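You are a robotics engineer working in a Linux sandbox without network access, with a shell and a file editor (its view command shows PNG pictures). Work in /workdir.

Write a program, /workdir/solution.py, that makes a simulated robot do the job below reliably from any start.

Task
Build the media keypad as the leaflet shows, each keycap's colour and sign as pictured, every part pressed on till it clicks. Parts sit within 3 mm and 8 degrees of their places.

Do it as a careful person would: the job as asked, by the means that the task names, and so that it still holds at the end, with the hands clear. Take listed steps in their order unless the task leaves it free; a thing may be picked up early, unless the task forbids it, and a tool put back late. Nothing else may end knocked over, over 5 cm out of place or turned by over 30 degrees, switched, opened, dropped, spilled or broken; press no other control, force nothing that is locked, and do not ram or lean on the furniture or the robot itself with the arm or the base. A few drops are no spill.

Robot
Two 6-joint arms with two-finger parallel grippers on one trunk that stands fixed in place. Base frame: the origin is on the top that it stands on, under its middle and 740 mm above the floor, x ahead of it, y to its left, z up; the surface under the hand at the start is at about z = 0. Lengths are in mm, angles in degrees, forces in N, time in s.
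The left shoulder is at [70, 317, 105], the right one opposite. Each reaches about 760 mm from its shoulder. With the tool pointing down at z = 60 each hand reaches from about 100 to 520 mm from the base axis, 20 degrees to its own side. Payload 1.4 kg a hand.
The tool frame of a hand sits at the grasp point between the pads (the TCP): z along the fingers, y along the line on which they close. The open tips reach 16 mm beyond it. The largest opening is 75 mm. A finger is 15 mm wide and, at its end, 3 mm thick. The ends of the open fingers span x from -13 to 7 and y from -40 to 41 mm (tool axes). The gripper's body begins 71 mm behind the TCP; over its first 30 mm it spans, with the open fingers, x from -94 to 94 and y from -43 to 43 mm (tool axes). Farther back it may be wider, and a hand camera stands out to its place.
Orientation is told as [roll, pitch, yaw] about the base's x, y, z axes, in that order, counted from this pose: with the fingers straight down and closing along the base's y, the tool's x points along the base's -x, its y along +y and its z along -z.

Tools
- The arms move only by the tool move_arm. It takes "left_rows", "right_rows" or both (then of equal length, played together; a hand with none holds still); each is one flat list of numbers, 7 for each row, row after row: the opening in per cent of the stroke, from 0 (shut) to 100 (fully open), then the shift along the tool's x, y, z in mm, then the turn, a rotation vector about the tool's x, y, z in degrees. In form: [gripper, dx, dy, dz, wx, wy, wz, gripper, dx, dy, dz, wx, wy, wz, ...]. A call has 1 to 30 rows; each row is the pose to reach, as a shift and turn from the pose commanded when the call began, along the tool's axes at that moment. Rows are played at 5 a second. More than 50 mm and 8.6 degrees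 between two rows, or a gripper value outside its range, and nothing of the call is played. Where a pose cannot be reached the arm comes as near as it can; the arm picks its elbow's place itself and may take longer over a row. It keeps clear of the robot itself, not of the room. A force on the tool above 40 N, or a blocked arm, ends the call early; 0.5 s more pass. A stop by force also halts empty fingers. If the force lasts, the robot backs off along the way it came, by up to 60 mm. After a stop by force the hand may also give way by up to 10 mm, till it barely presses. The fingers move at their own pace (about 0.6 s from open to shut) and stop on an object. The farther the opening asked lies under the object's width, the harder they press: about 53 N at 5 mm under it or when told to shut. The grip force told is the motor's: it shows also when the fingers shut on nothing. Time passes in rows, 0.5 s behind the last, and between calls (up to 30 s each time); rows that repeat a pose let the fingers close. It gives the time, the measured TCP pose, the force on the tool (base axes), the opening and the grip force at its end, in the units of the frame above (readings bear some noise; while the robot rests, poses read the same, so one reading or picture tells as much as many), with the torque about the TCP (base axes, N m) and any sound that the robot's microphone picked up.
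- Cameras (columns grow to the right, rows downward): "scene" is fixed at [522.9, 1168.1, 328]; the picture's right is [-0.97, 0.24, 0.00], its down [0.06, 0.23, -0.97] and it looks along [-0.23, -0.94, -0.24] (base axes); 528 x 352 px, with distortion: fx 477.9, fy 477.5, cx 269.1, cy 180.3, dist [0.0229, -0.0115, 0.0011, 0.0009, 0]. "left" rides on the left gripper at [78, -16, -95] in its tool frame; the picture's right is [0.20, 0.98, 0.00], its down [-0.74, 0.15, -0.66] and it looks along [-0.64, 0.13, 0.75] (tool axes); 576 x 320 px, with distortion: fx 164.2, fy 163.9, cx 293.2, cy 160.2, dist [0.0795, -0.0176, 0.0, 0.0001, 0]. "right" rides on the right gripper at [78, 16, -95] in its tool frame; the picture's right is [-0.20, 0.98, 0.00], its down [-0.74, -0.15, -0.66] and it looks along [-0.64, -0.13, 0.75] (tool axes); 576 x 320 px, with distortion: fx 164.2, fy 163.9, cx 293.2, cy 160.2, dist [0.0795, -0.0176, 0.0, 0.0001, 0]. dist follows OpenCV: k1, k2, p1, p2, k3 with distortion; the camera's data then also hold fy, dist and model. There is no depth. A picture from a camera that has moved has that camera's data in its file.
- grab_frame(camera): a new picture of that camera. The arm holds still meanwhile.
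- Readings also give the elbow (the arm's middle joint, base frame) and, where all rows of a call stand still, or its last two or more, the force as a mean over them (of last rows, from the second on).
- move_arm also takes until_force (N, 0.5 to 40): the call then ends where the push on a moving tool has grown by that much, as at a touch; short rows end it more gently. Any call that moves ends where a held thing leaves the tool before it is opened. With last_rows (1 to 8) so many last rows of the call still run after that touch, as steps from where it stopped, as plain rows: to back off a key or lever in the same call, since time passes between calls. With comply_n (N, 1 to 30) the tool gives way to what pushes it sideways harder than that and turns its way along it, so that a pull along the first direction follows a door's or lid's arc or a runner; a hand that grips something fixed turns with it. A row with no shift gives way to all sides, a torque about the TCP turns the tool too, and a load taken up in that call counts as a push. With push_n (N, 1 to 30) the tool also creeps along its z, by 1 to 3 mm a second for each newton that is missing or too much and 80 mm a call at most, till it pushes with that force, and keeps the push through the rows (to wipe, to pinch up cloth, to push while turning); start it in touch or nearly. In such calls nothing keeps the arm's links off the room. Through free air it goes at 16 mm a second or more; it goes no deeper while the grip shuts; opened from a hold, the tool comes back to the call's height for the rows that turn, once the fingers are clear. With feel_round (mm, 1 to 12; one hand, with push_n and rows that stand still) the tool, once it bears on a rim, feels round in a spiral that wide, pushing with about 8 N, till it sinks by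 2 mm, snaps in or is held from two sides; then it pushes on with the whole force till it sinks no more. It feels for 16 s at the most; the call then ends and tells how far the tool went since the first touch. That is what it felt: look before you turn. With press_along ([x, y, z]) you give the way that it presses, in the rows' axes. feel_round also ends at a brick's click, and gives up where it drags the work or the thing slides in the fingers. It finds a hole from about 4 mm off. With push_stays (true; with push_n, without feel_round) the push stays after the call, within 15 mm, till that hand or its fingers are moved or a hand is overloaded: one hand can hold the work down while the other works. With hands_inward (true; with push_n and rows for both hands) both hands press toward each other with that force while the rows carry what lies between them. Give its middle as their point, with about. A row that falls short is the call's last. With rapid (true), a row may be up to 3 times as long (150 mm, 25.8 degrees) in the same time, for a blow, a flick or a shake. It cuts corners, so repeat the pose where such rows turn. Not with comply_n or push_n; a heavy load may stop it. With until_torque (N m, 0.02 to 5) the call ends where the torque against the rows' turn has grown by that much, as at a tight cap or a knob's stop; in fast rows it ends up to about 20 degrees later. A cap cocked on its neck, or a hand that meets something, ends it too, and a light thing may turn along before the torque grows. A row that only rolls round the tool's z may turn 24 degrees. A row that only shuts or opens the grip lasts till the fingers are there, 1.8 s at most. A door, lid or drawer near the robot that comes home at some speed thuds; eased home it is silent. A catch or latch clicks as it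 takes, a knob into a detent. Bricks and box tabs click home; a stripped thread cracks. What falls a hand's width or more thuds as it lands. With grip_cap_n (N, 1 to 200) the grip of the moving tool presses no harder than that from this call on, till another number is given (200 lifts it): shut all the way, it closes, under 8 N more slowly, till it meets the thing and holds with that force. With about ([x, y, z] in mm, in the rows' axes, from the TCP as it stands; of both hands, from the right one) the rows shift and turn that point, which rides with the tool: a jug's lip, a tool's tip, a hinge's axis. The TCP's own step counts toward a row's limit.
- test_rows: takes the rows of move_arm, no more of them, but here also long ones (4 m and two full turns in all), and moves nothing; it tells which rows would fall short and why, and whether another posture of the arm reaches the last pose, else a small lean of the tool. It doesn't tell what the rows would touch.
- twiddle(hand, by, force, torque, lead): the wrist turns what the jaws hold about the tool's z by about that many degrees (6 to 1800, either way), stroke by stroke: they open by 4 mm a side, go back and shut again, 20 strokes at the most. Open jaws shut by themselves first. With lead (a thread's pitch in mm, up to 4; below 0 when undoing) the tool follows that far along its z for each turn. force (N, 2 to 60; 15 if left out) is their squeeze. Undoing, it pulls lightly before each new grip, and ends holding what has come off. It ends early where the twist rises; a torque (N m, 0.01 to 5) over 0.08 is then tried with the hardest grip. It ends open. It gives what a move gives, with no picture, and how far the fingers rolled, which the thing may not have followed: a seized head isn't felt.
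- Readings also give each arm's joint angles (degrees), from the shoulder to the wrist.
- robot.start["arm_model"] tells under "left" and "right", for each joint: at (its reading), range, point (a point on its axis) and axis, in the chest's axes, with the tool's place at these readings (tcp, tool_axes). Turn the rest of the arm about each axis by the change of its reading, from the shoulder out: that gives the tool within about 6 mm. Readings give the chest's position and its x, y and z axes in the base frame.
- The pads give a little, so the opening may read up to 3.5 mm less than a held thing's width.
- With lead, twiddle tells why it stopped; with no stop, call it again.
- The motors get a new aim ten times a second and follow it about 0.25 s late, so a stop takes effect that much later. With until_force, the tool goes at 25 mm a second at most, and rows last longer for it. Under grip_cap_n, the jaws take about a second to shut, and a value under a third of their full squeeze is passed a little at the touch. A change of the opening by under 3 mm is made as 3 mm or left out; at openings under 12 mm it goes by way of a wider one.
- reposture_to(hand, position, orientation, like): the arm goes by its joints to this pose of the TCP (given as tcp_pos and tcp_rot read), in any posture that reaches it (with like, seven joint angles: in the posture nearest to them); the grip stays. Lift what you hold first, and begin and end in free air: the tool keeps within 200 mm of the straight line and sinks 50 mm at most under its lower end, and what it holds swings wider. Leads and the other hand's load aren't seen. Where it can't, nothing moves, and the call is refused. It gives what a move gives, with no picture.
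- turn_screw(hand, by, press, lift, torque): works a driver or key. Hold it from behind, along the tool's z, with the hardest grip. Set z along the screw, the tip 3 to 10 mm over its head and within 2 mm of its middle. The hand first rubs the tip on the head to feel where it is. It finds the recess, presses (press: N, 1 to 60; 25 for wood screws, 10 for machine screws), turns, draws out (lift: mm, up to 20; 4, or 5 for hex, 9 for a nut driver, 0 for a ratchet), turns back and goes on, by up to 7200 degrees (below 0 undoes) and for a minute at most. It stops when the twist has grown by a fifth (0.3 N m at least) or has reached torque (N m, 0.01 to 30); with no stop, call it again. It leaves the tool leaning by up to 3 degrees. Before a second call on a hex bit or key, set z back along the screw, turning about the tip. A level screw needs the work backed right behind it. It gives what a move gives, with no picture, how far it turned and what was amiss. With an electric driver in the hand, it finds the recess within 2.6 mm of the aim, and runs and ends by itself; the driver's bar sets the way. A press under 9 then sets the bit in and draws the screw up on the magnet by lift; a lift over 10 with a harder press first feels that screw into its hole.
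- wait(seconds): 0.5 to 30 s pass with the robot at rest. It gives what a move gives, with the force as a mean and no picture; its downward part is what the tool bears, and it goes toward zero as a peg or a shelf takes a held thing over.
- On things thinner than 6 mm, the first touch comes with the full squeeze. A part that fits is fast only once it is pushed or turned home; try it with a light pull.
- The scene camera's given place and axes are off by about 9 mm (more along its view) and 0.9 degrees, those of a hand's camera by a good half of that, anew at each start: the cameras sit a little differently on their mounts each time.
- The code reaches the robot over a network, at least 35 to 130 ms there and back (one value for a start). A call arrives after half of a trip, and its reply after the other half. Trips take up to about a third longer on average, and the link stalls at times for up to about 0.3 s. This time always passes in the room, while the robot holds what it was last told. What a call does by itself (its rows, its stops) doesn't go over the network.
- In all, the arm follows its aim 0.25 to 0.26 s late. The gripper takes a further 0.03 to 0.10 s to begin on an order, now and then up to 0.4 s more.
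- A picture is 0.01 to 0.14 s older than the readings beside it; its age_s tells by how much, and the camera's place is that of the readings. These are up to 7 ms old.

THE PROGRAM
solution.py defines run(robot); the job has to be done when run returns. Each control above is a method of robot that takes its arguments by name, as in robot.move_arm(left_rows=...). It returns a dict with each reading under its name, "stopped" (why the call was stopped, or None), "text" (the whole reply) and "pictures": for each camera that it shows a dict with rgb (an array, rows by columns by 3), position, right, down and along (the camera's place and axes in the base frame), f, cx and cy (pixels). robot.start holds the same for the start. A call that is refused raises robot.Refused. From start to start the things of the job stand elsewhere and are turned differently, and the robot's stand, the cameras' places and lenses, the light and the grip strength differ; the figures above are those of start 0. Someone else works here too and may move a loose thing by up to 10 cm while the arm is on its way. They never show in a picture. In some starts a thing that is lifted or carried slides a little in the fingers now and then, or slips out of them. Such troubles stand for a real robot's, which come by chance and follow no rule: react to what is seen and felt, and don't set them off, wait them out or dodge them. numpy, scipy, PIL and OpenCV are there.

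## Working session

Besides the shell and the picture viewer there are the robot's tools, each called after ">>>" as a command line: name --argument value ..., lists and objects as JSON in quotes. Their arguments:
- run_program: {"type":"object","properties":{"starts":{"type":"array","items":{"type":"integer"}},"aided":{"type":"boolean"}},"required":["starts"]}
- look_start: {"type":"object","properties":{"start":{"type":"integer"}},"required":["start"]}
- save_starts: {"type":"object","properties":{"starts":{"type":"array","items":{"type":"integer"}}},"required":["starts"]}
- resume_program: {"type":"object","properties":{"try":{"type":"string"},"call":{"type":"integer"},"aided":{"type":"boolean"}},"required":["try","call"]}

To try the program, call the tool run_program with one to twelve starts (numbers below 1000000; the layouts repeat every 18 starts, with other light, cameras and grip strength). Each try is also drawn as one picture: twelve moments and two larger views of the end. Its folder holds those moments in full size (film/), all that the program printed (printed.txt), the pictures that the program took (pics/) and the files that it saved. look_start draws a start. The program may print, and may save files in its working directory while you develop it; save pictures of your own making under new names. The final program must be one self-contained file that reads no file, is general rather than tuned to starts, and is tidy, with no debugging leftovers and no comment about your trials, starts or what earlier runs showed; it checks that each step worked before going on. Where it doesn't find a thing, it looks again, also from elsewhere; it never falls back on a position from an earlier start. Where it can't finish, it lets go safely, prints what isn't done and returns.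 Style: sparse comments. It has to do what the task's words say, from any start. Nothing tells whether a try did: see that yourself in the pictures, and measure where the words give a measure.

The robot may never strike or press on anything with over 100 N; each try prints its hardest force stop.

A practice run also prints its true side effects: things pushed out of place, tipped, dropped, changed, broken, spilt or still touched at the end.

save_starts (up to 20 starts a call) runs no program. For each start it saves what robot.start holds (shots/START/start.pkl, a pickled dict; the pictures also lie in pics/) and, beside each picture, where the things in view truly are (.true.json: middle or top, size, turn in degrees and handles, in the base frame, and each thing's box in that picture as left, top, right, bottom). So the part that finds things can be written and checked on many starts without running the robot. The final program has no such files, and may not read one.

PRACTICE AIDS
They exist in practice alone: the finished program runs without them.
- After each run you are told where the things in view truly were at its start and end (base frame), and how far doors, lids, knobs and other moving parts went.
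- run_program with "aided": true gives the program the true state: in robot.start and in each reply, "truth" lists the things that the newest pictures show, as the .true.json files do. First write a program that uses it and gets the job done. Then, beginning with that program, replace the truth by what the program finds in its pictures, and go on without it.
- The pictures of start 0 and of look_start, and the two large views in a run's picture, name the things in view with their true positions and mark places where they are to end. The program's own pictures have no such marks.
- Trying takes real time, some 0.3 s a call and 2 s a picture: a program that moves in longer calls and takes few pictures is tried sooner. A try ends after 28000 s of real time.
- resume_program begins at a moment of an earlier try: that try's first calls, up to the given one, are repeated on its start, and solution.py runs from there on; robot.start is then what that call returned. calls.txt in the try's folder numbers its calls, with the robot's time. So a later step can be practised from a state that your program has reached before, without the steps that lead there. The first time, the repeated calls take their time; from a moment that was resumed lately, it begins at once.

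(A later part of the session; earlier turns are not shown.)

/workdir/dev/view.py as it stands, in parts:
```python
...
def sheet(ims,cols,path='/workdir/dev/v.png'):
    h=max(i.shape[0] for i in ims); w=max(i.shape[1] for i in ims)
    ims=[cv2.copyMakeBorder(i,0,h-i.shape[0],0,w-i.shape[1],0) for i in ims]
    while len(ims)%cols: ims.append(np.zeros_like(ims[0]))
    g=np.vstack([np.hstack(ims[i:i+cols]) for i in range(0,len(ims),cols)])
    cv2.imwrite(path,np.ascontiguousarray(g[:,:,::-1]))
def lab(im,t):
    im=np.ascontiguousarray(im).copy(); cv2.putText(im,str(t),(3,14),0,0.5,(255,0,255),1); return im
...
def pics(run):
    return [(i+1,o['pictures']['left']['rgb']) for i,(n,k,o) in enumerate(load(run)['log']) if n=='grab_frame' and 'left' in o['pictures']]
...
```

```bash
cd /workdir; cat src/j_job.py src/z_run.py; cat dev/mk.sh dev/rec.py dev/x0.py dev/f1.py dev/f2.py
```

```text
class Mishap(Exception):
    """Something did not go as planned; the step is begun anew."""


class Job:
    """Picks each part, turns it handy if need be, and presses it home."""

    def __init__(self, robot):
        self.survey = Survey(robot)
        self.hand, self.room, self.planner = self.survey.hand, self.survey.room, Planner(self.survey)

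    def check(self, arrived=True):
        if self.survey.held and self.hand.width < 1.5:
            raise Mishap("it slipped out")
        if not arrived:
            raise Mishap("the arm was stopped")

    def go(self, pose, **options):
        self.check(self.hand.go([pose], **options))

    def travel(self, pose):
        load = self.survey.load
        self.check(self.room.travel(self.room.above(pose, load), load))

    def lower(self, height, stride=4):
        """Straight up or down to a height, from where the hand stands."""
        self.go(raised(self.hand.pose, height - self.hand.pose[2, 3]), stride=stride, rest=2)

    def feel(self, height, beyond=4):
        """Goes on down till it bears on something; how far above a height that was, or None."""
        hand = self.hand
        for _ in range(5):
            left = hand.pose[2, 3] - height
            if hand.force[2] > 3.2:
                return left + 0.11 * hand.force[2]
            if left < -beyond:
                break
            self.check(hand.sink(3 if hand.blocked else max(left, 0) + 7))
        return None

    def wanted(self):
        return list({site.kind.name: site.kind for site in SITES if site not in self.survey.seated}.values())

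    def refresh(self, near):
        """Finds the holder and the tray anew if they lay near a point."""
        for name in ("holder", "tray"):
            if self.room.low[name][0].gap([near]) < 110:
                self.survey.notice(self.survey.find(name), self.wanted())

    def choose(self, kind):
        """The handiest known part of a kind; looks round for one if none is known."""
        def effort(part):
            tried = sum(norm((pose[:3, 3] - part.centre)[:2]) < 30 for pose in self.planner.failed)
            return norm(part.centre - self.room.arm.root) + 400 * tried - 300 * min(part.merit, 0.5)

        views = itertools.chain(self.survey.sweep(), self.survey.sweep(60))
        while not any(part.kind is kind for part in self.room.parts):
            self.hand.opening = 75
            view = next(views, None)
            if view is None:
                raise Stuck(f"no {kind.name} is to be seen")
            self.survey.notice(view, [kind])
        return min((part for part in self.room.parts if part.kind is kind), key=effort)

    def examine(self, view, kind, near):
        """The part of a kind nearest to a point, measured closely and with its neighbours noted, or None."""
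        if self.room.low["holder"][0].gap([near]) < 45:
            self.survey.track("holder", view)
        centre = near
        for kinds, radius in ((self.wanted(), 55), ([kind], 130), (self.wanted(), 55)):
            parts = [part for part in self.survey.notice(view, kinds, centre, radius) if part.kind is kind]
            part = min(parts, key=lambda part: norm(part.centre - near), default=None)
            if part and radius < 100 and norm(part.centre - centre) < 30:
                return part.refine()
            centre = part.centre if part and radius > 100 else centre
        return None

    def approach(self, site):
        """Brings the open fingers just over a part."""
        part, grasp, wide = self.choose(site.kind).refine(), None, False
        near = part.centre
        for _ in range(6):
            last, grasp = grasp, part and self.planner.grasp(site, part.pose, part, like=grasp)
            step = offset(grasp.pose, last.pose) if grasp and last else np.full(6, 99)
            if norm(step[:2]) < 8 and norm(step[3:]) < 15:
                return part, grasp
            if grasp:
                self.hand.opening, wide = grasp.opening, False
                self.travel(grasp.pose)
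                tips = place(grasp.pose, fingers_at(grasp.opening))
                top = max([24] + [block.under(tips, 15).max() for block in self.room.blocks(near)])
                self.go(raised(grasp.pose, top + 4 - tips[:, 2].min()), rest=1)
                view = self.survey.look()
            elif not wide:
                self.hand.opening, wide = 75, True
                view = self.survey.look_at(near, 55, 0, 10, 30)
            else:
                break
            part = self.examine(view, site.kind, near)
            near = part.centre if part else near
        if part:
            self.planner.failed.append(part.pose)
        else:
            self.room.parts = [other for other in self.room.parts if norm((other.centre - near)[:2]) > 15]
        self.refresh(near)
        raise Mishap("no way to grasp it" if part else "it is not where it was")

    def take(self, site):
        kind, hand = site.kind, self.hand
        part, grasp = self.approach(site)
        pose, goal, hand.opening = part.pose, grasp.pose, grasp.opening
        over = 2 * part.block.half[2] + 2.5 - place(goal, fingers_at(grasp.opening))[:, 2].min()
        self.go(raised(goal, over))
        hand.settle(raised(goal, over), 0.7, 1.5)
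        self.planner.failed.append(goal)
        if grasp.drop is None:
            self.lower(goal[2, 3])
            height, error = hand.pose[2, 3] - goal[2, 3] if hand.blocked else 0, 0
        else:
            self.lower(goal[2, 3] - grasp.drop - 7)
            height = self.feel(goal[2, 3] - grasp.drop)
            height = error = -3 if height is None else height
        if height > 3.5:
            raise Mishap("a finger met something")
        touch = hand.q, hand.side, place(hand.pose, (1.85, 0, 16))
        pose = kind.sighted(pose, part.eye, part.centre, part.floor[0] + error, part.floor[1])
        goal = shift(*(pose - part.pose)[:3, 3]) @ goal
        self.lower(goal[2, 3])
        hand.settle(goal, 1.3, 0.5, 5)
        hand.grip(0)
        if hand.width < 1.5:
            hand.grip(grasp.opening)
            raise Mishap("the fingers shut on nothing")
        self.planner.failed.pop()
        self.room.parts.remove(part)
        held = self.survey.held = Held(kind, grasp.held(hand.pose, pose), -2.2 < hand.width - grasp.width < 0.3)
        level_part = not part.leans and pose[2, 2] > 0.99
        model = kind.shown if level_part else kind.model
        self.measure_hold(self.survey.look(), model, (3, 0.3, 0.1, 0.3, 0.3 if level_part else 4, 0.7))
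        held.sure &= not part.leans or kind is DISPLAY
        if grasp.drop is not None:
            self.survey.gauge.touch(*touch, touch[2][2] - error)
        self.check(self.room.lift(self.survey.load))

    def measure_hold(self, view, model, slack):
        """Fits the held part in a view; the slack runs across, along the closing line, and down."""
        held, axes = self.survey.held, hand_frame(view.hand[:3, 1], 0)[:3, :3]
        stiffness = np.kron(np.eye(2), axes) @ np.diag(1 / np.square(slack)) @ np.kron(np.eye(2), axes.T)
        guess = view.hand @ held.pose
        around = place(guess, held.kind.model.corners)
        fit = min((Fit(model, [view], shift(*axes[:, 0] * aside) @ guess, stiffness, ((1, 12),), guess, around)
                   for aside in (0, 2, -2)), key=lambda fit: fit.cost)
        held.pose = inverse(view.hand) @ fit.pose
        return fit, offset(fit.pose, guess)

    def set_down(self, site):
        held, hand = self.survey.held, self.hand
        pose, rest = self.planner.put_down(site, held)
        self.travel(pose)
        self.go(raised(pose, 7), stride=15)
        self.lower(pose[2, 3] - 6)
        height = self.feel(pose[2, 3])
        if height is not None and height > 6:
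            self.planner.failed.append(pose)
            raise Mishap("something lies in the way")
        hand.ease()
        self.let_go(10)
        self.room.parts.append(Part(held.kind, rest))

    def let_go(self, more):
        self.survey.held = None
        self.hand.grip(self.hand.width + more)

    def see_case(self):
        """A view in which the case has been measured; None if it had to be sought."""
        view = self.survey.look()
        if self.survey.track("case", view):
            return view
        self.survey.track("case", self.survey.find("case"))
        return None

    def insert(self, site):
        """Puts the held part into its place; false if it has to be grasped anew."""
        held, hand, places, over_it = self.survey.held, self.hand, self.survey.places, False

        def goal(height):
            return places["case"] @ raised(seat, height) @ inverse(held.pose)

        for aside in ((0, 0), (0, 0), (0.9, 0), (-0.9, 0), (0, 0.8), (0, -0.8), (1.8, 0), (-1.8, 0)):
            seat = self.planner.insertion(site, held.pose) if held.sure else None
            if seat is None:
                return False
            if not over_it:
                self.travel(goal(0))
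                if self.see_case() is None:
                    continue
            self.go(goal(site.clear + 2), stride=15, rest=1)
            view = self.see_case()
            over_it = view is not None
            if not over_it:
                continue
            self.follow_hold(view)
            foot = place(held.pose, (0, 0, -held.kind.foot))
            drift = hand.slant(place(hand.pose, foot)) * (site.entry - site.clear)
            hand.settle(shift(*drift) @ goal(site.entry) @ shift(*aside, 0), site.fine, 1.2, 8, foot)
            hand.snapped = False
            height = self.feel(goal(site.catch)[2, 3])
            height = -9 if height is None else height + site.catch
            if -2.5 < height < site.doubt and (held.kind is not SWITCH or height > 3.2):
                self.push()
                height = hand.pose[2, 3] - goal(0)[2, 3]
            if hand.snapped or -2.5 < height < 0.52 * site.entry:
                self.fasten(site)
                return True
            # A part that misses rests on the rim, which tells its height in the fingers.
            eye, centre = (hand.pose @ hand.mount)[:3, 3], held.kind.centre(hand.pose @ held.pose)
            error = 0.7 * np.clip(height - site.entry, -2.5, 2.5) * (abs(height - site.entry) < 4)
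            held.pose = inverse(hand.pose) @ shift(*(centre - eye) * error / (eye - centre)[2]) @ hand.pose @ held.pose
            self.lower(goal(site.clear + 2)[2, 3], 6)
        return False

    def follow_hold(self, view):
        """Checks that the part still sits in the fingers as it did."""
        held = self.survey.held
        before = held.pose
        _, step = self.measure_hold(view, held.kind.shown, (3, 0.2, 0.1, 0.3, 0.3, 0.5))
        if norm(step[:3]) < 0.7:
            held.pose = before

    def push(self):
        for force in (20, 30):
            if not self.hand.snapped:
                self.check(self.hand.stay(7, push_n=force))
        self.hand.ease()

    def fasten(self, site):
        """Lets go of a part in its place, and presses it with shut fingers if it has not clicked yet."""
        hand, kind = self.hand, site.kind
        hand.ease()
        self.let_go(7)
        top = self.survey.places["case"] @ site.pose @ shift(0, 0, kind.high[2])
        if not hand.snapped:
            closing = unit(hand.pose[:3, 1] * (1, 1, 0))
            poses = [shift(*top[:3, 3]) @ hand_frame(closing, pitch) @ shift(-1.85, 0, -16.8) for pitch in PITCHES[:5]]
            pose = next((pose for pose in poses if self.room.reaches(pose)), poses[0])
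            self.lower(pose[2, 3] + 7, 8)
            hand.grip(0)
            over = shift(*hand.slant(top[:3, 3]) * -3) @ raised(pose, 1.5)
            hand.settle(over, 0.7, 1.2)
            height = self.feel(pose[2, 3] + 1.5)
            if height is not None and height < 3:
                self.push()
            if not hand.snapped and not -2 < hand.pose[2, 3] - pose[2, 3] < 1.3:
                self.survey.dropped = True
                self.room.parts.append(Part(kind, self.survey.places["case"] @ site.pose))
                raise Mishap("it did not go home")
        self.survey.seated.append(site)
        self.survey.dropped = False
        self.survey.probes["case"] = case_probes(min(len(self.survey.seated), 6))
        self.survey.set("case", self.survey.places["case"])
        self.room.lift()

    def recover(self):
        held = self.survey.held
        if held and self.hand.width < 1.5:
            self.survey.held, self.survey.dropped = None, True
            self.room.parts.append(Part(held.kind, held.kind.settled(self.hand.pose @ held.pose)[0]))
        self.room.lift(self.survey.load)

    def mount(self, site):
        for _ in range(16):
            try:
                if self.survey.held is None:
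                    self.take(site)
                if self.insert(site):
                    return
                self.set_down(site)
            except Mishap as mishap:
                print(f"{site.name}: {mishap}; trying again")
                self.recover()
        raise Stuck(f"the {site.name} could not be fitted")

    def withdraw(self):
        """Puts down what is held and leaves the hand clear."""
        try:
            if self.survey.held:
                self.set_down(SITES[len(self.survey.seated)])
        except (Mishap, Stuck):
            self.let_go(10)
        self.room.lift()
        self.hand.go([raised(self.hand.pose, 40)])

    def work(self):
        try:
            self.survey.begin()
            for site in SITES:
                self.mount(site)
        except Stuck as stuck:
            print(f"Stopped: {stuck}.")
        self.withdraw()
        missing = [site.name for site in SITES if site not in self.survey.seated]
        print("Not fitted: " + ", ".join(missing) if missing else "The keypad is built.")


def run(robot):
    Job(robot).work()
#!/bin/bash
cd /workdir; cat src/[a-y]_*.py dev/rec.py dev/x0.py dev/$1.py > solution.py; python -c "compile(open('solution.py').read(),'s','exec')"
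import pickle as _pk, time as _tm
np.set_printoptions(precision=2,suppress=True,linewidth=190)
class Rec:
    def __init__(s,robot):
        s._r=robot; s.start=robot.start; s.Refused=robot.Refused; s.log=[]; s.notes=[]
    def __getattr__(s,name):
        f=getattr(s._r,name)
        def call(**kw):
            o=f(**kw); s.log.append((name,kw,o)); return o
        return call
    def note(s,*a): s.notes.append((len(s.log),)+a)
    def save(s): _pk.dump(dict(start=s.start,log=s.log,notes=s.notes),open('log.pkl','wb'))
def read_pose(r): return frame(Rotation.from_euler('xyz',r['left_tcp_rot'],degrees=True).as_matrix()@np.diag([-1.,1,-1]),r['left_tcp_pos'])
_out=open('out.txt','w'); _t0=_tm.process_time(); _R=[None]
def print(*a,**k):
    _out.write('[%d] '%len(_R[0].log)+' '.join(str(x) for x in a)+'\n'); _out.flush()
def show(fit,k=3,i=0):
    p=fit.patches[i]; m,w,dr,_,_=p.compare(fit.pose)
    im=np.hstack([p.rgb,dr*(0.3+0.7*w[...,None]),128+2*m*w[...,None]]).clip(0,255).astype(np.uint8)
    return cv2.resize(im[::-1,::-1],None,fx=k,fy=k,interpolation=cv2.INTER_NEAREST)
def keep(tag,fit): _R[0].note('fit',tag,show(fit,1))
def after(cls,name):
    def deco(f):
        old=getattr(cls,name)
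        def new(s,*a,**k):
            r=old(s,*a,**k); f(s,r,*a,**k); return r
        setattr(cls,name,new)
    return deco
def A(v,n=1): return '['+' '.join('%.*f'%(n,x) for x in v)+']'
def tell(near,r=35):
    for n,k,o in _R[0].log[::-1]:
        if n=='grab_frame':
            return ' '.join('%s%s y%d t%d;'%(t['name'][:6],A(t['centre'],0),t['yaw'],t['tilt']) for t in o.get('truth',[]) if norm(np.array(t['centre'][:2])-near[:2])<r and t['name'] not in('keypad case','switch holder','keycap tray'))
@after(Gauge,'learn')
def _(s,r,name,h,v,f): print('learn',name,'mis %.0f surprise %.1f'%(f.misfit,r)); keep(name,f)
@after(Survey,'begin')
def _(s,r): print('survey',{n:A([*p[:2,3],heading(p[:3,0])],0) for n,p in s.places.items()},[(p.kind.name[:3],A(p.centre[:2],0),round(float(p.merit),1)) for p in s.room.parts],'cpu %d'%(_tm.process_time()-_t0))
@after(Survey,'find')
def _(s,r,name): print('found',name,A([*s.places[name][:2,3],heading(s.places[name][:3,0])],0))
_track=Survey.track
def track(s,name,view):
    old=s.places[name]; r=_track(s,name,view)
    print('   track',name,(A(offset(s.places[name],old)[[0,1,2,5]])+' mis %.0f'%s.tracked.misfit) if r else 'FAILED')
    if r: keep(name,s.tracked)
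    return r
Survey.track=track
@after(Job,'examine')
def _(s,p,view,kind,near):
    if p: keep('part',p.found)
    print('  examine',p and '%s y%d t%d m%.2f fl%s lean%d moved %.1f'%(A(p.centre),heading(p.pose[:3,0]),angle(p.pose[:3,2],Z),p.merit,p.floor,p.leans,norm(p.centre-near)),tell(near,25))
@after(Job,'approach')
def _(s,r,site): g=r[1]; print('  grasp c%.1f p%d sk%d o%.0f cov%d drop %s'%(g.cost,g.pitch,g.skew,g.opening,g.cover(),g.drop and round(g.drop,1)),'r%d'%norm((g.pose[:3,3]-s.room.arm.root)[:2]))
@after(Job,'feel')
def _(s,r,*a):
    if not s.survey.held or norm((s.hand.pose-s.survey.places['case'])[:2,3])>60: print('  feel',r and round(r,1),'F%.0f'%s.hand.force[2])
@after(Job,'measure_hold')
def _(s,r,view,model,slack):
    f,d=r; R=view.hand[:3,:3]; keep('hold',f); print('   hold step',A(R.T@d[:3]),A(R.T@d[3:]),'at',A(s.survey.held.pose[:3,3]),'mis %.0f w %.1f'%(f.misfit,s.hand.width),'sure',s.survey.held.sure)
@after(Planner,'put_down')
def _(s,r,site,held): print('  put down at',A(r[1][:2,3],0),'tilt hand %d part %d'%(angle(r[0][:3,2],-Z),angle((r[0]@held.pose)[:3,2],Z)))
_send=Hand.send
def send(s,*a,**k):
    r=_send(s,*a,**k); rp=s.reply
    if rp.get('stopped') or rp.get('heard'): print('   !!',rp.get('stopped'),rp.get('heard'),'F',A(s.force),'w',s.width)
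    if k.get('push_n'): where(s,'push %s'%k['push_n'])
    return r
def where(s,tag):
    J=_R[0].job; site=SITES[min(len(J.survey.seated),len(SITES)-1)]
    if 'case' in J.survey.places:
        T=inverse(J.survey.places['case']@site.pose)@s.pose; h=J.survey.held
        if norm(T[:2,3])<15: print('    ',tag,('part '+A(place(T@h.pose,(0,0,-h.kind.foot))+Z*h.kind.foot)+' t%.0f'%angle((T@h.pose)[:3,2],Z)) if h else 'tip '+A(place(T,(1.85,0,16.8))-Z*site.kind.high[2]),'F%.0f'%s.force[2])
Hand.send=send
after(Hand,'settle')(lambda s,r,*a: where(s,'settled' if r else 'unsettled'))
after(Hand,'sink')(lambda s,r,*a: where(s,'sink'))
after(Hand,'ease')(lambda s,r,*a: where(s,'eased'))
_mount=Job.mount
def mount(s,site): print('==',site.name,'t %.0f cpu %d'%(s.hand.reply.get('time',0),_tm.process_time()-_t0)); _mount(s,site)
Job.mount=mount
def run(robot):
    robot=_R[0]=Rec(robot)
    try:
        robot.job=Job(robot); work(robot.job)
    except BaseException:
        import traceback; print(traceback.format_exc()[-900:] if len(robot.log)<=LIMIT else 'LIMIT')
    robot.save()
_look=Survey.look
def look(s):
    h=s.hand; bal=h.balance; v=_look(s)
    _R[0].note('state',dict(gauge=(h.gauge.state.copy(),h.gauge.spread.copy(),dict(h.gauge.marks)),mount=h.mount,q=h.q,side=h.side,width=h.width,balance=bal,
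        seated=[x.name for x in s.seated],places=dict(s.places),parts=[(p.kind.name,p.pose) for p in s.room.parts],held=s.held and (s.held.kind.name,s.held.pose)))
    return v
Survey.look=look
_send2=Hand.send
def send(s,*a,**k):
    if len(_R[0].log)>LIMIT: raise KeyboardInterrupt
    return _send2(s,*a,**k)
Hand.send=send; LIMIT=800
def work(job): job.work()
def work(job):
    SITES[:]=[SITES[i] for i in (0,1,6,7,12,13)]; job.work()
LIMIT=300
```

```bash
cd /workdir; cat dev/calls.py dev/view.py dev/lib.py dev/fits.py dev/sub.py; python dev/calls.py 021_start8 238 256
```

```text
import sys; import view as V, numpy as np
np.set_printoptions(precision=1,suppress=True,linewidth=200)
L=V.load(sys.argv[1])['log']
for c in range(int(sys.argv[2]),int(sys.argv[3])+1):
    n,k,o=L[c-1]
    if n!='move_arm': print(c,n); continue
    r=np.array(k['left_rows']).reshape(-1,7)
    print(c,len(r),r[-1],{a:b for a,b in k.items() if a!='left_rows'} or '','pos',o['left_tcp_pos'],'q',np.array(o['left_joint angles'])[[0,1,3,4,5,6]],'F',o.get('left_mean force') or o['left_force'],o.get('stopped') or '',o.get('heard') or '')
import sys,pickle,cv2,numpy as np
def load(run): return pickle.load(open(f'/workdir/runs/{run}/log.pkl','rb'))
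def sheet(ims,cols,path='/workdir/dev/v.png'):
    h=max(i.shape[0] for i in ims); w=max(i.shape[1] for i in ims)
    ims=[cv2.copyMakeBorder(i,0,h-i.shape[0],0,w-i.shape[1],0) for i in ims]
    while len(ims)%cols: ims.append(np.zeros_like(ims[0]))
    g=np.vstack([np.hstack(ims[i:i+cols]) for i in range(0,len(ims),cols)])
    cv2.imwrite(path,np.ascontiguousarray(g[:,:,::-1]))
def lab(im,t):
    im=np.ascontiguousarray(im).copy(); cv2.putText(im,str(t),(3,14),0,0.5,(255,0,255),1); return im
def zoom(im,x,y,w,h,k):
    return cv2.warpAffine(im,np.array([[k,0,-(x-w/2)*k],[0,k,-(y-h/2)*k]],float),(int(w*k),int(h*k)),flags=cv2.INTER_CUBIC)
if __name__=='__main__':
    L=load(sys.argv[1])['log']
    idx=[int(a) for a in sys.argv[2:]] or range(len(L))
    sheet([lab(L[i]['pic']['rgb'][::-1,::-1],f"{i} {L[i]['tag']}") for i in idx],3)
def proj(pic,P):
    P=np.atleast_2d(P)-pic['position']; z=P@pic['along']; x=P@pic['right']/z; y=P@pic['down']/z
    k1,k2,p1,p2,k3=pic['dist']; r=x*x+y*y; m=1+k1*r+k2*r*r
    return np.c_[pic['cx']+pic['f']*(x*m+2*p1*x*y+p2*(r+2*x*x)),pic['cy']+pic['fy']*(y*m+p1*(r+2*y*y)+2*p2*x*y)]
def pics(run):
    return [(i+1,o['pictures']['left']['rgb']) for i,(n,k,o) in enumerate(load(run)['log']) if n=='grab_frame' and 'left' in o['pictures']]
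def crops(run,calls,cols=4,w=110,h=90,k=4,dy=0,dx=0):
    P=dict(pics(run)); sheet([lab(zoom(np.ascontiguousarray(P[c][::-1,::-1]),283+dx,185+dy,w,h,k),c) for c in calls],cols)
import os; os.environ["OPENBLAS_NUM_THREADS"]="1"
import sys,pickle,time
sys.path.insert(0,'/workdir/dev')
import view as V
for f in ('a_geom','b_models','c_fit','d_arm','d_view','e_hand','f_kinds','f_things','g_room','h_survey','i_plan','j_job'): exec(open(f'/workdir/src/{f}.py').read(),globals())
np.set_printoptions(precision=2,suppress=True,linewidth=170)
cv2.setNumThreads(1)
_l={}

class PView:
    def __init__(s,pic,pose=None):
        k=(pic['f'],pic['cx']); 
        if k not in _l: _l[k]=Lens(pic)
        s.lens=_l[k]; s.rgb=pic['rgb'].astype(np.float32)
        s.pose=frame(squared(np.c_[pic['right'],pic['down'],pic['along']]),pic['position']) if pose is None else pose
        s.valid=np.ones(s.lens.shape,np.float32); s.ground=s.valid.copy(); s.light=1.0
    def pixels(s,P): return s.lens.project(place(inverse(s.pose),P))
def toolT(r): return frame(Rotation.from_euler('xyz',r['left_tcp_rot'],degrees=True).as_matrix()@np.diag([-1.,1,-1]),r['left_tcp_pos'])
def show(fit,k=4,i=0):
    p=fit.patches[i]; m,w,dr,_,_=p.compare(fit.pose)
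    im=np.hstack([p.rgb,dr*(0.3+0.7*w[...,None]),128+2*m*w[...,None]]).clip(0,255).astype(np.uint8)
    return cv2.resize(im[::-1,::-1],None,fx=k,fy=k,interpolation=cv2.INTER_NEAREST)
def calibrate(build,g,groups,poses,free,rounds=5,soft=30,sig=1.0,rot=0.05,every=3,P0=None):
    """groups: list of lists of views sharing one pose; build(g) or build(g,view)"""
    g=np.array(g,float); g0=g.copy(); poses=list(poses); n=len(free); P0=P0 or list(poses)
    B=(lambda g,k:build(g,k)) if build.__code__.co_argcount==2 else (lambda g,k:build(g))
    for it in range(rounds):
        S=np.eye(n)/sig**2; b=(g0-g)[free]/sig**2; tot=0; back=[]
        for k,vs in enumerate(groups):
            H=np.zeros((n+6,n+6)); r=np.zeros(n+6)
            for v in vs:
                m=B(g,v); ms=[]
                for j in free:
                    gg=g.copy(); gg[j]+=0.1; ms.append(B(gg,v))
                p=Patch(v,m,poses[k],7); e,w,_,_,cl=p.compare(poses[k]); use=(w>0)&(cl<0.995)
                J=[]
                for mm in ms:
                    p.model=mm; J.append((e-p.compare(poses[k])[0])[use]/0.1)
                p.model=m
                for j in range(6):
                    h=0.1 if j<3 else 0.1*57/m.radius
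                    J.append((e-p.compare(nudge(poses[k],np.eye(6)[j]*h))[0])[use]/h)
                J=np.stack(J,-1); er=(e[use]**2).sum(1)/soft**2; W=1/(1+er)/NOISE**2
                JW=(J*W[:,None,None]).reshape(-1,n+6); H+=JW.T@J.reshape(-1,n+6); r+=JW.T@e[use].ravel(); tot+=np.log1p(er).sum()
            K=np.diag([.05]*3+[rot]*3); r[n:]+=K@offset(P0[k],poses[k])
            Hi=np.linalg.inv(H[n:,n:]+K); S+=H[:n,:n]-H[:n,n:]@Hi@H[n:,:n]; b+=r[:n]-H[:n,n:]@Hi@r[n:]; back.append((Hi,H[n:,:n],r[n:]))
        d=np.linalg.solve(S+0.5*np.eye(n),b)*1.3; g[free]+=d
        poses=[nudge(T,Hi@(1.3*r-Hc@d)) for T,(Hi,Hc,r) in zip(poses,back)]
        if it%every==0 or it==rounds-1: print(it,round(tot),g,flush=True)
    print('sd',np.sqrt(np.diag(np.linalg.inv(S))))
    return g,poses
def wire(v,m,T,k=4):
    im=cv2.resize(v.rgb.astype(np.uint8),None,fx=k,fy=k,interpolation=cv2.INTER_CUBIC)
    for p in m.pieces:
        u=(v.pixels(place(T,p.points))+.5)*k-.5
        for a,b in p.edges: cv2.line(im,tuple(u[a].astype(int)),tuple(u[b].astype(int)),(255,0,0) if p.paints[0]!='mask' else (0,0,255))
    return im[::-1,::-1]
exec(open('/workdir/dev/rec.py').read())
LAY=pickle.load(open('/workdir/dev/layouts.pkl','rb'))
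def tr(s,name,z=0): return [shift(o[1],o[2],z)@spin(0,0,o[4]) for o in LAY[s%18] if o[0]==name]
DOWN=spin(0,180,0); BIG=((8,6),(4,6),(2,5),(1,8))
class Replay:
    """walks a log, keeping a Hand's state"""
    def __init__(s,run):
        s.D=V.load(run); s.start=s.D['start']; s.h=Hand(s); s.i=0; s.tags={n[0]:n[1:] for n in s.D['notes']}
    def grab_frame(s,camera): return s.D['log'][s.i][2]
    def __iter__(s):
        for s.i,(n,k,o) in enumerate(s.D['log']):
            if n=='grab_frame':
                if 'left' in o['pictures']: yield s.i+1,s.tags.get(s.i+1,(None,))[0]
            elif 'left_tcp_pos' in o: s.h.note(o,s.h.q)
def repose(h,v):
    v.hand=h.gauge.hand(v.q,v.side); v.pose=v.hand@h.mount; return v
import glob
def TL(s):
    return LAY[s%18]
def surveyed(run):
    """Survey with all logged views; gauge learnt from case and holder; M maps truth to gauge frame"""
    R=Replay(run); s=int(run.split('start')[1]); S=Survey(R); R.h=S.hand; S.truth={}; S.calls=[]
    for n,t in (('case','keypad case'),('holder','switch holder')): S.set(n,(tr(s,t) or [S.seek(n,[S.scene])])[0] if n=='case' else HOLD(s,R),50)
    for c,tag in R:
        v=S.look(); v.call=c; k=len(S.views)
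        for t in R.D['log'][c-1][2].get('truth',[]):
            if k<14: S.truth.setdefault(t['name'],{})[tuple(np.round(np.array(t['centre'])/12))]=t
        if k<=4: S.measure('case',case_model(),CASE_HEIGHT,v)
        elif k<=7:
            if 'holder' not in S.gauge.marks:
                p=S.places['holder']; S.set('holder',p if abs(wrap(heading(p[:3,0])+135))<90 else p@spin(0,0,180))
            S.measure('holder',holder_model(),12,v)
    for v in S.views: S.hand.locate(v)
    S.M=level(S.gauge.mark('case')@inverse(tr(s,'keypad case',CASE_HEIGHT)[0]),0); S.s=s; S.run=run
    S.truth={k:list(v.values()) for k,v in S.truth.items()}
    return S
RUNS=[d.split('/')[-1] for d in sorted(glob.glob('/workdir/runs/01[67]_*'))]

def HOLD(s,R):
    for n,k,o in R.D['log']:
        for t in o.get('truth',[]):
            if t['name']=='switch holder': return shift(*t['centre'][:2],0)@spin(0,0,t['yaw'])
class Halt(BaseException): pass
def rerun(run,upto):
    """runs the try's own program against its log, up to a call; gives its namespace and job"""
    D=V.load(run); ns={}; cwd=os.getcwd(); os.makedirs('/tmp/rr',exist_ok=True); os.chdir('/tmp/rr')
    exec(open(f'/workdir/runs/{run}/solution.py').read(),ns)
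    class Fake:
        start=D['start']; Refused=Exception; i=0
        def __getattr__(s,name):
            def call(**k):
                if Fake.i>=upto: raise Halt
                Fake.i+=1; assert D['log'][Fake.i-1][0]==name,(Fake.i,name); return D['log'][Fake.i-1][2]
            return call
    try: ns['run'](Fake())
    except Halt: pass
    os.chdir(cwd); return ns,ns['_R'][0].job
def state(run,call,D=None):
    """the job as it stood at a picture, with today's code"""
    R=Replay.__new__(Replay); R.D=D or V.load(run); R.start=R.D['start']; J=Job(R); S=J.survey
    st=[n[2] for n in R.D['notes'] if n[1]=='state' and n[0]==call][0]; h=S.hand
    h.gauge.state,h.gauge.spread,h.gauge.marks=st['gauge']; h.mount=st['mount']; h.q,h.side,h.width=st['q'],st['side'],st['width']; h.balance=st['balance']
    S.seated=SITES[:0]+[s for s in SITES if s.name in st['seated']]; S.probes['case']=case_probes(min(len(S.seated),6)); S.green=st.get('green',S.green)
    for n,p in st['places'].items(): S.set(n,p)
    K={k.name:k for k in KINDS}
    S.room.parts=[Part(K[n],p) for n,p in st['parts']]
    if st['held']: S.held=Held(K[st['held'][0]],st['held'][1])
    R.i=call-1; v=S.look(); v.truth=R.D['log'][call-1][2].get('truth',[]); return J,v
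import sys; import view as V, cv2, numpy as np
D=V.load(sys.argv[1]); tag=sys.argv[2]; a,b=int(sys.argv[3]),int(sys.argv[4]); k=int(sys.argv[5]) if len(sys.argv)>5 else 3
N=[n for n in D['notes'] if n[1]=='fit' and n[2]==tag and a<=n[0]<=b]
ims=[V.lab(cv2.resize(n[3],None,fx=k,fy=k,interpolation=cv2.INTER_NEAREST),n[0]) for n in N]
V.sheet(ims,max(1,1600//max(i.shape[1] for i in ims)))
def sub(f,a,b):
    f='/workdir/'+f; s=open(f).read(); assert s.count(a)==1,(f,s.count(a),a); open(f,'w').write(s.replace(a,b))
def between(f,a,b,new):
    f='/workdir/'+f; s=open(f).read(); assert s.count(a)==1,(f,s.count(a),a); i=s.index(a); j=s.index(b,i+1) if b else len(s); open(f,'w').write(s[:i]+new+s[j:])
238 grab_frame
239 4 [  0.    1.6  -1.7 -48.5   0.3  -0.4   0. ]  pos [113.7, 96.4, 71.2] q [ 66.   -3.4 120.8  64.1  87.4  36.8] F [-0.4, -0.8, -0.7]  
240 14 [   0.  -116.9  311.2   -8.6    0.3    1.4  -31.3]  pos [368.0, 310.3, 70.7] q [-2.1 22.3 91.1 70.6 89.7  0.1] F [-1.6, -0.8, 0.1]  
241 grab_frame
242 3 [  0.    1.4 -10.1  22.7   0.9   1.3   0.1]  pos [367.1, 303.7, 52.2] q [-1.2 23.5 93.8 67.4 89.1  0.8] F [0.2, 0.7, 0.4]  
243 grab_frame
244 1 [ 0.  -4.3  2.9  0.9 -0.2 -0.6  1.3]  pos [368.4, 304.3, 49.9] q [-1.2 23.9 93.7 67.  89.2  0.2] F [-0.9, -0.8, -0.7]  
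245 1 [ 0.  -1.   0.7  0.1 -0.  -0.1  0.5]  pos [368.4, 304.5, 49.8] q [-1.2 23.9 93.7 67.  89.2 -0.2] F [-0.8, -0.1, 0.7]  
246 1 [ 0.  -0.4  0.7  0.4 -0.7 -0.1 -1.1]  pos [369.9, 304.8, 49.2] q [-1.2 23.9 93.8 66.6 89.4  0.3] F [-0.5, 0.2, 0.0]  
247 1 [ 0.   3.1  0.5 -3.  -0.2  0.3 -0.4]  pos [369.3, 305.0, 49.5] q [-1.2 23.9 93.8 66.7 89.6  0.4] F [0.0, -0.5, 0.2]  
248 1 [ 0.   0.6 -1.3 -0.3  0.3  0.1  0. ]  pos [368.7, 305.0, 49.7] q [-1.2 23.9 93.8 66.9 89.6  0.4] F [0.7, 0.5, -0.5]  
249 7 [ 0.   0.7  0.3 15.3  0.1  2.7  0.2]  pos [367.5, 305.1, 39.3] q [-1.1 26.  93.7 66.8 89.8  0.5] F [-1.39, 0.51, 2.09]  
250 5 [  0.   -1.2   0.  -19.9   0.   -1.5  -0. ]  pos [367.6, 305.0, 46.8] q [-1.1 25.9 92.2 68.8 89.8  0.5] F [-0.52, 0.19, -1.01]  
251 2 [ 0.   2.4 -0.3 -0.8  1.1 -1.6 -1.1]  pos [368.0, 303.4, 53.2] q [-1.4 24.1 92.9 68.2 88.9  0.9] F [1.8, -0.4, -1.0]  
252 grab_frame
253 1 [ 0.  -0.5  4.1  5.6 -0.2  0.2  0.5]  pos [366.3, 305.4, 48.6] q [-1.7 24.1 93.9 67.3 88.9  0.5] F [0.9, 0.9, -0.7]  
254 1 [ 0.  -4.4  1.  -5.9 -0.  -1.7  0. ]  pos [367.9, 306.4, 51.1] q [-1.9 23.6 93.9 67.  88.9  0.4] F [-0.3, -0.9, -0.5]  
255 7 [ 0.   3.  -1.2 17.9  0.   3.8 -0.1]  pos [367.5, 306.2, 39.7] q [-1.8 25.9 93.8 66.7 89.   0.4] F [-1.02, 0.16, 0.13]  
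256 5 [  0.    0.1  -0.4 -20.2   0.   -1.2   0. ]  pos [367.2, 306.3, 50.1] q [-1.8 25.7 91.7 69.5 89.   0.4] F [0.02, 0.14, -1.45]  
```

```bash
cd /workdir; cut -c1-130 runs/021_start0/out.txt | sed -n '10,$p' | grep -v "track\|hold step"; echo; cut -c1-130 runs/021_start3/out.txt | sed -n '10,$p' | grep -v "track\|hold step"
```

```text
[16] found tray [153 143 53]
[16] survey {'case': '[345 342 -31]', 'holder': '[483 460 46]', 'tray': '[153 143 53]', 'leaflet': '[516 70 -128]'} [('kno', '[107
[16] == switch 1 t 35 cpu 17
[19]   examine [473.5 350.7 8.1] y-17 t2 m0.78 fl(0, False) lean0 moved 5.0 key sw[478 353 8] y-20 t0;
[19]   grasp c0.5 p0 sk0 o25 cov27 drop 5.4 r418
[24]   feel 2.5 F9
[42]      settled part [1.0 0.5 8.5] t0 F0
[43]      sink part [0.5 -0.5 0.8] t2 F5
[44]      eased part [-0.5 -1.3 1.5] t2 F-0
[50]      settled tip [0.9 0.7 5.2] F-1
[51]      sink tip [0.7 1.3 1.5] F5
[51]   feel 0.5 F5
[52]    !! None snap F [1.1 -0.9 14.7] w 0.0
[52]      push 20 tip [0.3 1.9 -0.8] F15
[54]      eased tip [-2.9 -1.1 1.6] F-0
[55] == switch 2 t 95 cpu 23
[58]   examine [568.3 354.8 8.6] y79 t2 m0.77 fl(0, False) lean0 moved 43.3 
[62]   examine [563.7 349.0 7.9] y79 t1 m0.68 fl(0, False) lean0 moved 7.4 key sw[571 353 8] y78 t0;
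[62]   grasp c7.1 p14 sk0 o25 cov21 drop 4.0 r506
[66]   feel 2.1 F4
[80]      settled part [1.1 0.7 8.3] t0 F1
[81]      sink part [0.2 1.4 7.9] t1 F10
[86]      settled part [0.4 0.5 9.3] t1 F1
[87]      sink part [-0.5 0.4 0.7] t2 F4
[88]      eased part [-0.8 0.5 1.2] t2 F-0
[92]      settled tip [0.5 1.4 4.3] F-1
[93]      sink tip [0.4 0.2 0.4] F4
[93]   feel -0.7 F4
[94]    !! None snap F [1.1 -0.7 14.5] w 0.0
[94]      push 20 tip [0.1 1.2 -1.8] F14
[96]      eased tip [-4.3 -2.8 -0.9] F-0
[97] == blue keycap t 155 cpu 30
[100]   examine [147.0 180.5 8.5] y-125 t0 m0.71 fl(4.0, False) lean0 moved 4.3 blue k[154 168 9] y-128 t0;
[100]   grasp c0.5 p0 sk0 o27 cov21 drop 0.6 r148
[103]   feel -4.1 F4
[120]      settled part [2.0 1.2 11.8] t0 F-1
[121]      sink part [-0.6 0.1 1.2] t2 F6
[122]    !! None snap F [0.8 -1.2 14.3] w 17.1
[122]      push 20 part [0.2 0.5 -0.9] t2 F14
[124]      eased part [-0.9 -0.8 0.3] t2 F-1
[124]      eased part [-0.9 -0.8 0.3] t2 F-1
[126] == green keycap t 192 cpu 34
[129]   examine [213.8 182.5 8.8] y-125 t1 m0.61 fl(4.0, False) lean0 moved 6.6 green [221 176 9] y-128 t0;
[129]   grasp c0.4 p0 sk0 o27 cov24 drop 1.0 r193
[133]   feel -0.1 F9
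[144]      settled part [1.2 1.4 10.5] t0 F0
[145]      sink part [-0.7 -0.2 3.1] t2 F5
[150]      settled part [1.5 1.3 10.9] t0 F-0
[151]      sink part [-0.5 -0.5 3.0] t2 F5
[156]      settled part [0.6 0.8 11.4] t0 F-0
[157]      sink part [-1.2 -1.0 3.0] t2 F6
[161]      settled part [2.3 1.4 11.8] t1 F0
[162]      sink part [1.2 0.7 5.8] t2 F8
[169]      settled part [1.0 2.0 11.9] t0 F0
[170]      sink part [-0.8 0.5 1.3] t3 F5
[171]    !! None snap F [2.4 -1.5 15.1] w 17.1
[171]      push 20 part [-0.5 0.7 -0.9] t2 F15
[173]      eased part [-1.8 0.1 0.7] t3 F-0
[173]      eased part [-1.8 0.1 0.7] t3 F-0
[175] == display t 254 cpu 40
[177]   examine None 
[179] found tray [155 140 55]
[179] display: it is not where it was; trying again
[182]   examine [340.6 450.5 22.9] y148 t6 m0.48 fl(12.0, False) lean0 moved 23.8 displa[374 455 10] y66 t90;
[186]   examine [370.6 450.9 10.9] y67 t93 m0.61 fl(0, False) lean0 moved 32.3 
[190]   examine [372.3 445.0 11.5] y68 t87 m0.66 fl(0, False) lean0 moved 6.1 displa[374 455 10] y66 t90;
[190]   grasp c11.2 p34 sk0 o43 cov100 drop 7.1 r340
[193]   feel 5.2 F8
[193] display: a finger met something; trying again
[197]   examine [370.5 450.6 10.3] y66 t91 m0.72 fl(0, False) lean0 moved 6.0 displa[374 455 10] y66 t90;
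[197]   grasp c11.7 p-34 sk0 o43 cov120 drop 5.7 r339
[199]   feel 6.4 F11
[199] display: a finger met something; trying again
[203]   examine [375.0 442.5 13.0] y73 t79 m0.65 fl(0, False) lean0 moved 9.6 displa[374 455 10] y68 t90;
[207]   examine [370.2 443.1 13.4] y74 t85 m0.70 fl(0, False) lean0 moved 4.8 displa[374 455 10] y68 t90;
[207]   grasp c9.4 p45 sk0 o43 cov107 drop 8.6 r334
[210]   feel 5.6 F11
[210] display: a finger met something; trying again
[214]   examine [371.9 444.7 13.7] y71 t80 m0.65 fl(0, False) lean0 moved 2.3 displa[374 455 10] y68 t90;
[214]   grasp c10.9 p45 sk14 o45 cov110 drop 9.4 r338
[219]   feel 7.7 F8
[219] display: a finger met something; trying again
[223]   examine [371.2 445.5 10.9] y70 t87 m0.69 fl(0, False) lean0 moved 2.9 displa[374 455 10] y68 t90;
[223]   grasp c11.8 p21 sk0 o43 cov105 drop 6.3 r341
[225]   feel 4.1 F11
[225] display: a finger met something; trying again
[230]   examine [368.0 446.6 14.4] y-106 t62 m0.55 fl(0, False) lean0 moved 4.8 displa[374 455 10] y68 t90;
[234]   examine [370.2 450.6 10.1] y69 t89 m0.52 fl(0, False) lean0 moved 6.3 displa[374 455 10] y68 t90;
[238]   examine [378.7 443.7 13.7] y74 t76 m0.56 fl(0, False) lean0 moved 11.5 displa[374 455 10] y68 t90;
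[242]   examine [369.7 442.9 13.6] y72 t85 m0.67 fl(0, False) lean0 moved 9.0 displa[374 455 10] y68 t90;
[246]   examine [373.7 445.3 13.9] y72 t84 m0.74 fl(0, False) lean0 moved 4.7 displa[374 455 10] y68 t90;
[250]   examine [370.3 443.0 11.7] y70 t86 m0.63 fl(0, False) lean0 moved 4.7 displa[374 455 10] y68 t90;
[253] found holder [489 457 48]
[253] display: no way to grasp it; trying again
[256]   examine [377.1 443.7 13.3] y72 t75 m0.67 fl(0, False) lean0 moved 7.1 displa[374 455 10] y68 t90;
[260]   examine [373.8 442.6 13.8] y71 t84 m0.68 fl(0, False) lean0 moved 3.5 displa[373 455 10] y68 t90;
[260]   grasp c11.8 p40 sk10 o48 cov105 drop 4.9 r341
[266]   feel 7.1 F10
[266] display: a finger met something; trying again
[270]   examine [370.1 443.2 11.3] y72 t86 m0.60 fl(0, False) lean0 moved 4.6 displa[373 455 10] y68 t90;
[270]   grasp c11.9 p40 sk14 o45 cov105 drop 6.9 r335
[273]   feel 4.2 F10
[273] display: a finger met something; trying again
[277]   examine [368.9 448.7 10.3] y67 t92 m0.72 fl(0, False) lean0 moved 5.7 displa[373 455 10] y68 t90;
[281]   examine [370.4 450.3 10.4] y68 t92 m0.73 fl(0, False) lean0 moved 2.3 displa[373 455 10] y68 t90;
[281]   grasp c12.8 p-28 sk14 o44 cov115 drop 6.1 r340
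[287]   feel 6.6 F10
[287] display: a finger met something; trying again
[291]   examine [374.4 439.5 12.9] y74 t78 m0.53 fl(0, False) lean0 moved 11.8 displa[372 452 10] y66 t90;
[295]   examine [369.1 440.0 13.4] y69 t85 m0.61 fl(0, False) lean0 moved 5.4 displa[372 452 10] y66 t90;
[295]   grasp c12.3 p50 sk16 o49 cov112 drop 3.9 r332
[298]   feel 7.0 F11
[298] display: a finger met something; trying again
[302]   examine [369.2 444.2 10.3] y66 t91 m0.74 fl(0, False) lean0 moved 5.2 displa[372 452 10] y66 t90;
[302]   grasp c13.1 p-34 sk17 o49 cov117 drop 1.6 r334
[302] LIMIT

[17] found tray [123 161 52]
[17] survey {'case': '[359 296 163]', 'holder': '[486 478 -133]', 'leaflet': '[487 130 -135]', 'tray': '[123 161 52]'} [('pur', '[
[17] == switch 1 t 38 cpu 21
[21]   examine [400.8 491.9 8.2] y44 t1 m0.79 fl(0, False) lean0 moved 0.4 key sw[411 482 8] y132 t0;
[21]   grasp c0.4 p0 sk0 o25 cov28 drop 5.7 r390
[25]   feel 2.9 F10
[40]      settled part [-0.4 -0.2 8.5] t0 F-1
[41]      sink part [1.0 0.0 1.6] t2 F4
[42]      eased part [1.1 0.3 2.3] t2 F-0
[50]      settled tip [-1.0 0.4 3.6] F1
[51]      sink tip [-0.6 0.5 1.9] F4
[51]   feel 0.9 F4
[52]    !! None snap F [1.3 -0.3 13.9] w 0.0
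[52]      push 20 tip [-0.8 0.6 -0.6] F14
[54]      eased tip [1.8 0.9 1.0] F1
[55] == switch 2 t 108 cpu 26
[59]   examine [452.2 479.2 13.9] y47 t1 m0.66 fl(12.0, True) lean0 moved 0.7 key sw[462 468 14] y-135 t0;
[59]   grasp c2.6 p0 sk1 o25 cov13 drop 0.5 r432
[67]   feel 1.2 F6
[78]      settled part [-0.6 -0.1 8.9] t0 F0
[79]      sink part [-0.7 -0.0 7.5] t1 F8
[84]      settled part [-0.3 -0.2 9.2] t0 F-1
[85]      sink part [0.9 -0.0 0.7] t1 F4
[86]      eased part [1.5 0.1 1.3] t1 F-0
[93]      settled tip [-1.4 -0.3 4.2] F-1
[94]      sink tip [-1.7 -0.4 1.4] F4
[94]   feel 0.4 F4
[95]    !! None snap F [1.4 -0.2 14.3] w 0.0
[95]      push 20 tip [-1.7 -0.3 -1.1] F14
[97]      eased tip [0.6 0.2 0.4] F1
[98] == blue keycap t 162 cpu 31
[102]   examine None blue k[126 191 9] y-130 t0;
[105]   examine [117.3 199.3 9.0] y-127 t0 m0.77 fl(4.0, False) lean0 moved 0.5 blue k[126 191 9] y-130 t0;
[108]   examine [118.2 199.8 9.0] y-127 t1 m0.78 fl(4.0, False) lean0 moved 1.0 blue k[126 191 9] y-130 t0;
[108]   grasp c7.7 p-28 sk0 o27 cov21 drop 0.5 r117
[121]   feel None F0
[129] blue keycap: the fingers shut on nothing; trying again
[133]   examine [119.3 199.8 9.0] y-127 t0 m0.77 fl(4.0, False) lean0 moved 1.1 blue k[126 191 9] y-130 t0;
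[133]   grasp c7.7 p-34 sk0 o27 cov25 drop 0.5 r121
[146]   feel None F-1
[155]   put down at [320 450] tilt hand 34 part 1
[159]   feel 4.6 F8
[165]   examine [323.0 450.3 4.9] y-152 t1 m0.85 fl(0, False) lean0 moved 3.2 blue k[333 440 5] y-157 t0;
[165]   grasp c0.6 p0 sk0 o27 cov24 drop 0.9 r304
[172]   feel 2.7 F7
[183]      settled part [-2.1 -0.1 11.9] t0 F-0
[184]      sink part [0.4 -0.1 2.2] t2 F5
[185]    !! None snap F [1.1 -0.9 14.1] w 17.0
[185]      push 20 part [0.1 0.0 -0.6] t2 F14
[187]      eased part [0.7 0.2 1.2] t2 F0
[187]      eased part [0.7 0.2 1.2] t2 F0
[189] == green keycap t 281 cpu 50
[192]   examine [187.6 214.5 9.1] y-126 t1 m0.44 fl(4.0, False) lean0 moved 7.9 green [194 206 9] y-130 t0;
[192]   grasp c0.9 p-7 sk0 o27 cov26 drop 0.5 r153
[197]   feel 4.1 F13
[197] green keycap: a finger met something; trying again
[201]   examine [186.3 214.7 9.0] y-124 t1 m0.58 fl(4.0, False) lean0 moved 1.4 green [192 207 9] y-128 t0;
[201]   grasp c0.9 p7 sk0 o27 cov22 drop 0.5 r152
[205]   feel 3.9 F12
[205] green keycap: a finger met something; trying again
[209]   examine [185.3 214.3 9.1] y-125 t1 m0.51 fl(4.0, False) lean0 moved 1.0 green [192 206 9] y-128 t0;
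[209]   grasp c3.7 p-7 sk0 o27 cov29 drop 0.5 r151
[212]   feel 4.4 F16
[212] green keycap: a finger met something; trying again
[216]   examine [186.2 214.6 9.0] y-125 t2 m0.59 fl(4.0, False) lean0 moved 0.9 green [192 206 9] y-128 t0;
[216]   grasp c3.8 p7 sk0 o27 cov22 drop 0.5 r152
[218]   feel 4.3 F15
[218] green keycap: a finger met something; trying again
[222]   examine [185.4 211.8 9.2] y-125 t1 m0.68 fl(4.0, False) lean0 moved 2.9 green [192 206 9] y-128 t0;
[222]   grasp c6.4 p0 sk0 o27 cov24 drop 1.4 r153
[225]   feel 4.1 F13
[225] green keycap: a finger met something; trying again
[229]   examine [185.2 213.8 9.1] y-124 t1 m0.49 fl(4.0, False) lean0 moved 2.0 green [192 206 9] y-128 t0;
[229]   grasp c6.7 p-7 sk0 o27 cov30 drop 0.5 r151
[232]   feel 4.2 F13
[232] green keycap: a finger met something; trying again
[236]   examine [185.9 213.8 9.0] y-124 t2 m0.58 fl(4.0, False) lean0 moved 0.7 green [192 206 9] y-128 t0;
[236]   grasp c6.8 p7 sk0 o27 cov22 drop 0.5 r152
[244]   feel 4.2 F16
[244] green keycap: a finger met something; trying again
[248]   examine [184.9 213.6 9.0] y-125 t0 m0.62 fl(4.0, False) lean0 moved 1.0 green [192 206 9] y-128 t0;
[248]   grasp c6.7 p-7 sk0 o27 cov29 drop 0.5 r154
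[251]   feel 3.3 F11
[258]   put down at [320 450] tilt hand 7 part 2
[261]   feel 1.4 F6
[267]   examine [321.7 448.4 5.0] y-60 t2 m0.77 fl(0, False) lean0 moved 2.3 green [332 439 5] y-63 t0;
[267]   grasp c0.6 p-7 sk0 o27 cov30 drop 0.5 r300
[273]   feel 2.4 F7
[290]      settled part [-1.9 -0.2 11.7] t0 F-0
[291]      sink part [1.4 0.4 3.1] t2 F4
[296]      settled part [-2.0 -0.4 11.0] t1 F2
[297]      sink part [-1.5 -0.3 10.6] t1 F2
[298]      sink part [-1.1 -0.4 9.5] t0 F8
[301] LIMIT
```

```bash
cd /workdir/dev; python calls.py 021_start0 188 200; python - <<'E'
import view as V, numpy as np, cv2
P=dict(V.pics('021_start0'))
V.sheet([V.lab(P[c][::-1,::-1],c) for c in (177,182,186,190,197,223)],2)
E
ls ../runs/021_start0 ../runs/021_start0/film
```

```text
188 28 [ 53.6  22.4 -25.5   6.4  35.4   1.8 167.9]  pos [379.2, 459.8, 62.8] q [-33.2  12.7 105.1  48.5  64.  -54.4] F [0.0, -0.4, -0.8]  
189 2 [53.6 13.2 -3.2 12.1  0.9  0.5 -0.7]  pos [377.7, 459.7, 51.3] q [-33.4  13.3 107.1  46.3  63.6 -54.8] F [0.1, 0.8, 0.1]  
190 grab_frame
191 1 [57.4  8.1 -3.8 12.6 -2.7 -5.8  0.8]  pos [373.9, 453.5, 30.0] q [-34.5  10.3 117.3  34.6  60.3 -54.6] F [1.0, 0.7, 0.0]  
192 1 [57.4 -6.6  4.3 -7.8 -1.6 -0.8  0.2]  pos [375.5, 454.6, 37.0] q [-34.6   9.1 117.3  34.5  60.2 -53.9] F [0.0, -0.3, 0.4]  
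193 11 [57.4 25.  -3.9 31.3  1.1  0.8 -0.8]  pos [376.7, 456.5, 17.2] q [-35.1  11.3 119.9  29.4  59.5 -53.8] F [-2.06, 0.81, 7.64]  
194 4 [ 57.4 -40.8   2.3 -52.8  -1.   -0.7   0.7]  pos [376.3, 455.5, 61.9] q [-35.    7.7 113.   40.4  59.5 -53.8] F [0.5, -0.4, -1.0]  
195 28 [  59.2    8.4   -9.7    5.    -4.5    8.8 -169.6]  pos [373.0, 451.0, 65.1] q [-47.   11.1 118.5  44.4  57.5  97.8] F [-0.6, -0.7, 1.0]  
196 2 [ 59.2 -11.3  -0.2  19.   -0.1   0.6   0.6]  pos [371.9, 450.9, 43.3] q [-47.2  13.8 120.7  40.3  57.5  97.6] F [-0.2, 0.6, 0.7]  
197 grab_frame
198 2 [57.4 -1.7 -5.6  0.3  7.1 -0.4 -9.8]  pos [372.8, 456.8, 36.7] q [-46.7   8.9 129.1  29.3  59.2 111.8] F [0.5, 2.2, -0.3]  
199 10 [ 57.4 -19.7   2.6  29.3  -0.8  -0.3  -0.5]  pos [372.7, 456.2, 20.1] q [-47.2  11.4 131.7  23.9  57.7 112.3] F [-7.93, 2.25, 11.33]  
200 4 [ 57.4  38.5  -4.8 -52.8   1.1   0.5   0.8]  pos [376.8, 454.7, 61.5] q [-46.    5.9 126.1  34.7  59.2 112.8] F [0.7, 0.4, -0.3]  
../runs/021_start0:
calls.txt
film
film.png
log.pkl
out.txt
pics
printed.txt
solution.py

../runs/021_start0/film:
00_0s.png
01_30s.png
02_63s.png
03_81s.png
04_107s.png
05_137s.png
06_171s.png
07_215s.png
08_273s.png
09_332s.png
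10_411s.png
11_508s.png
```

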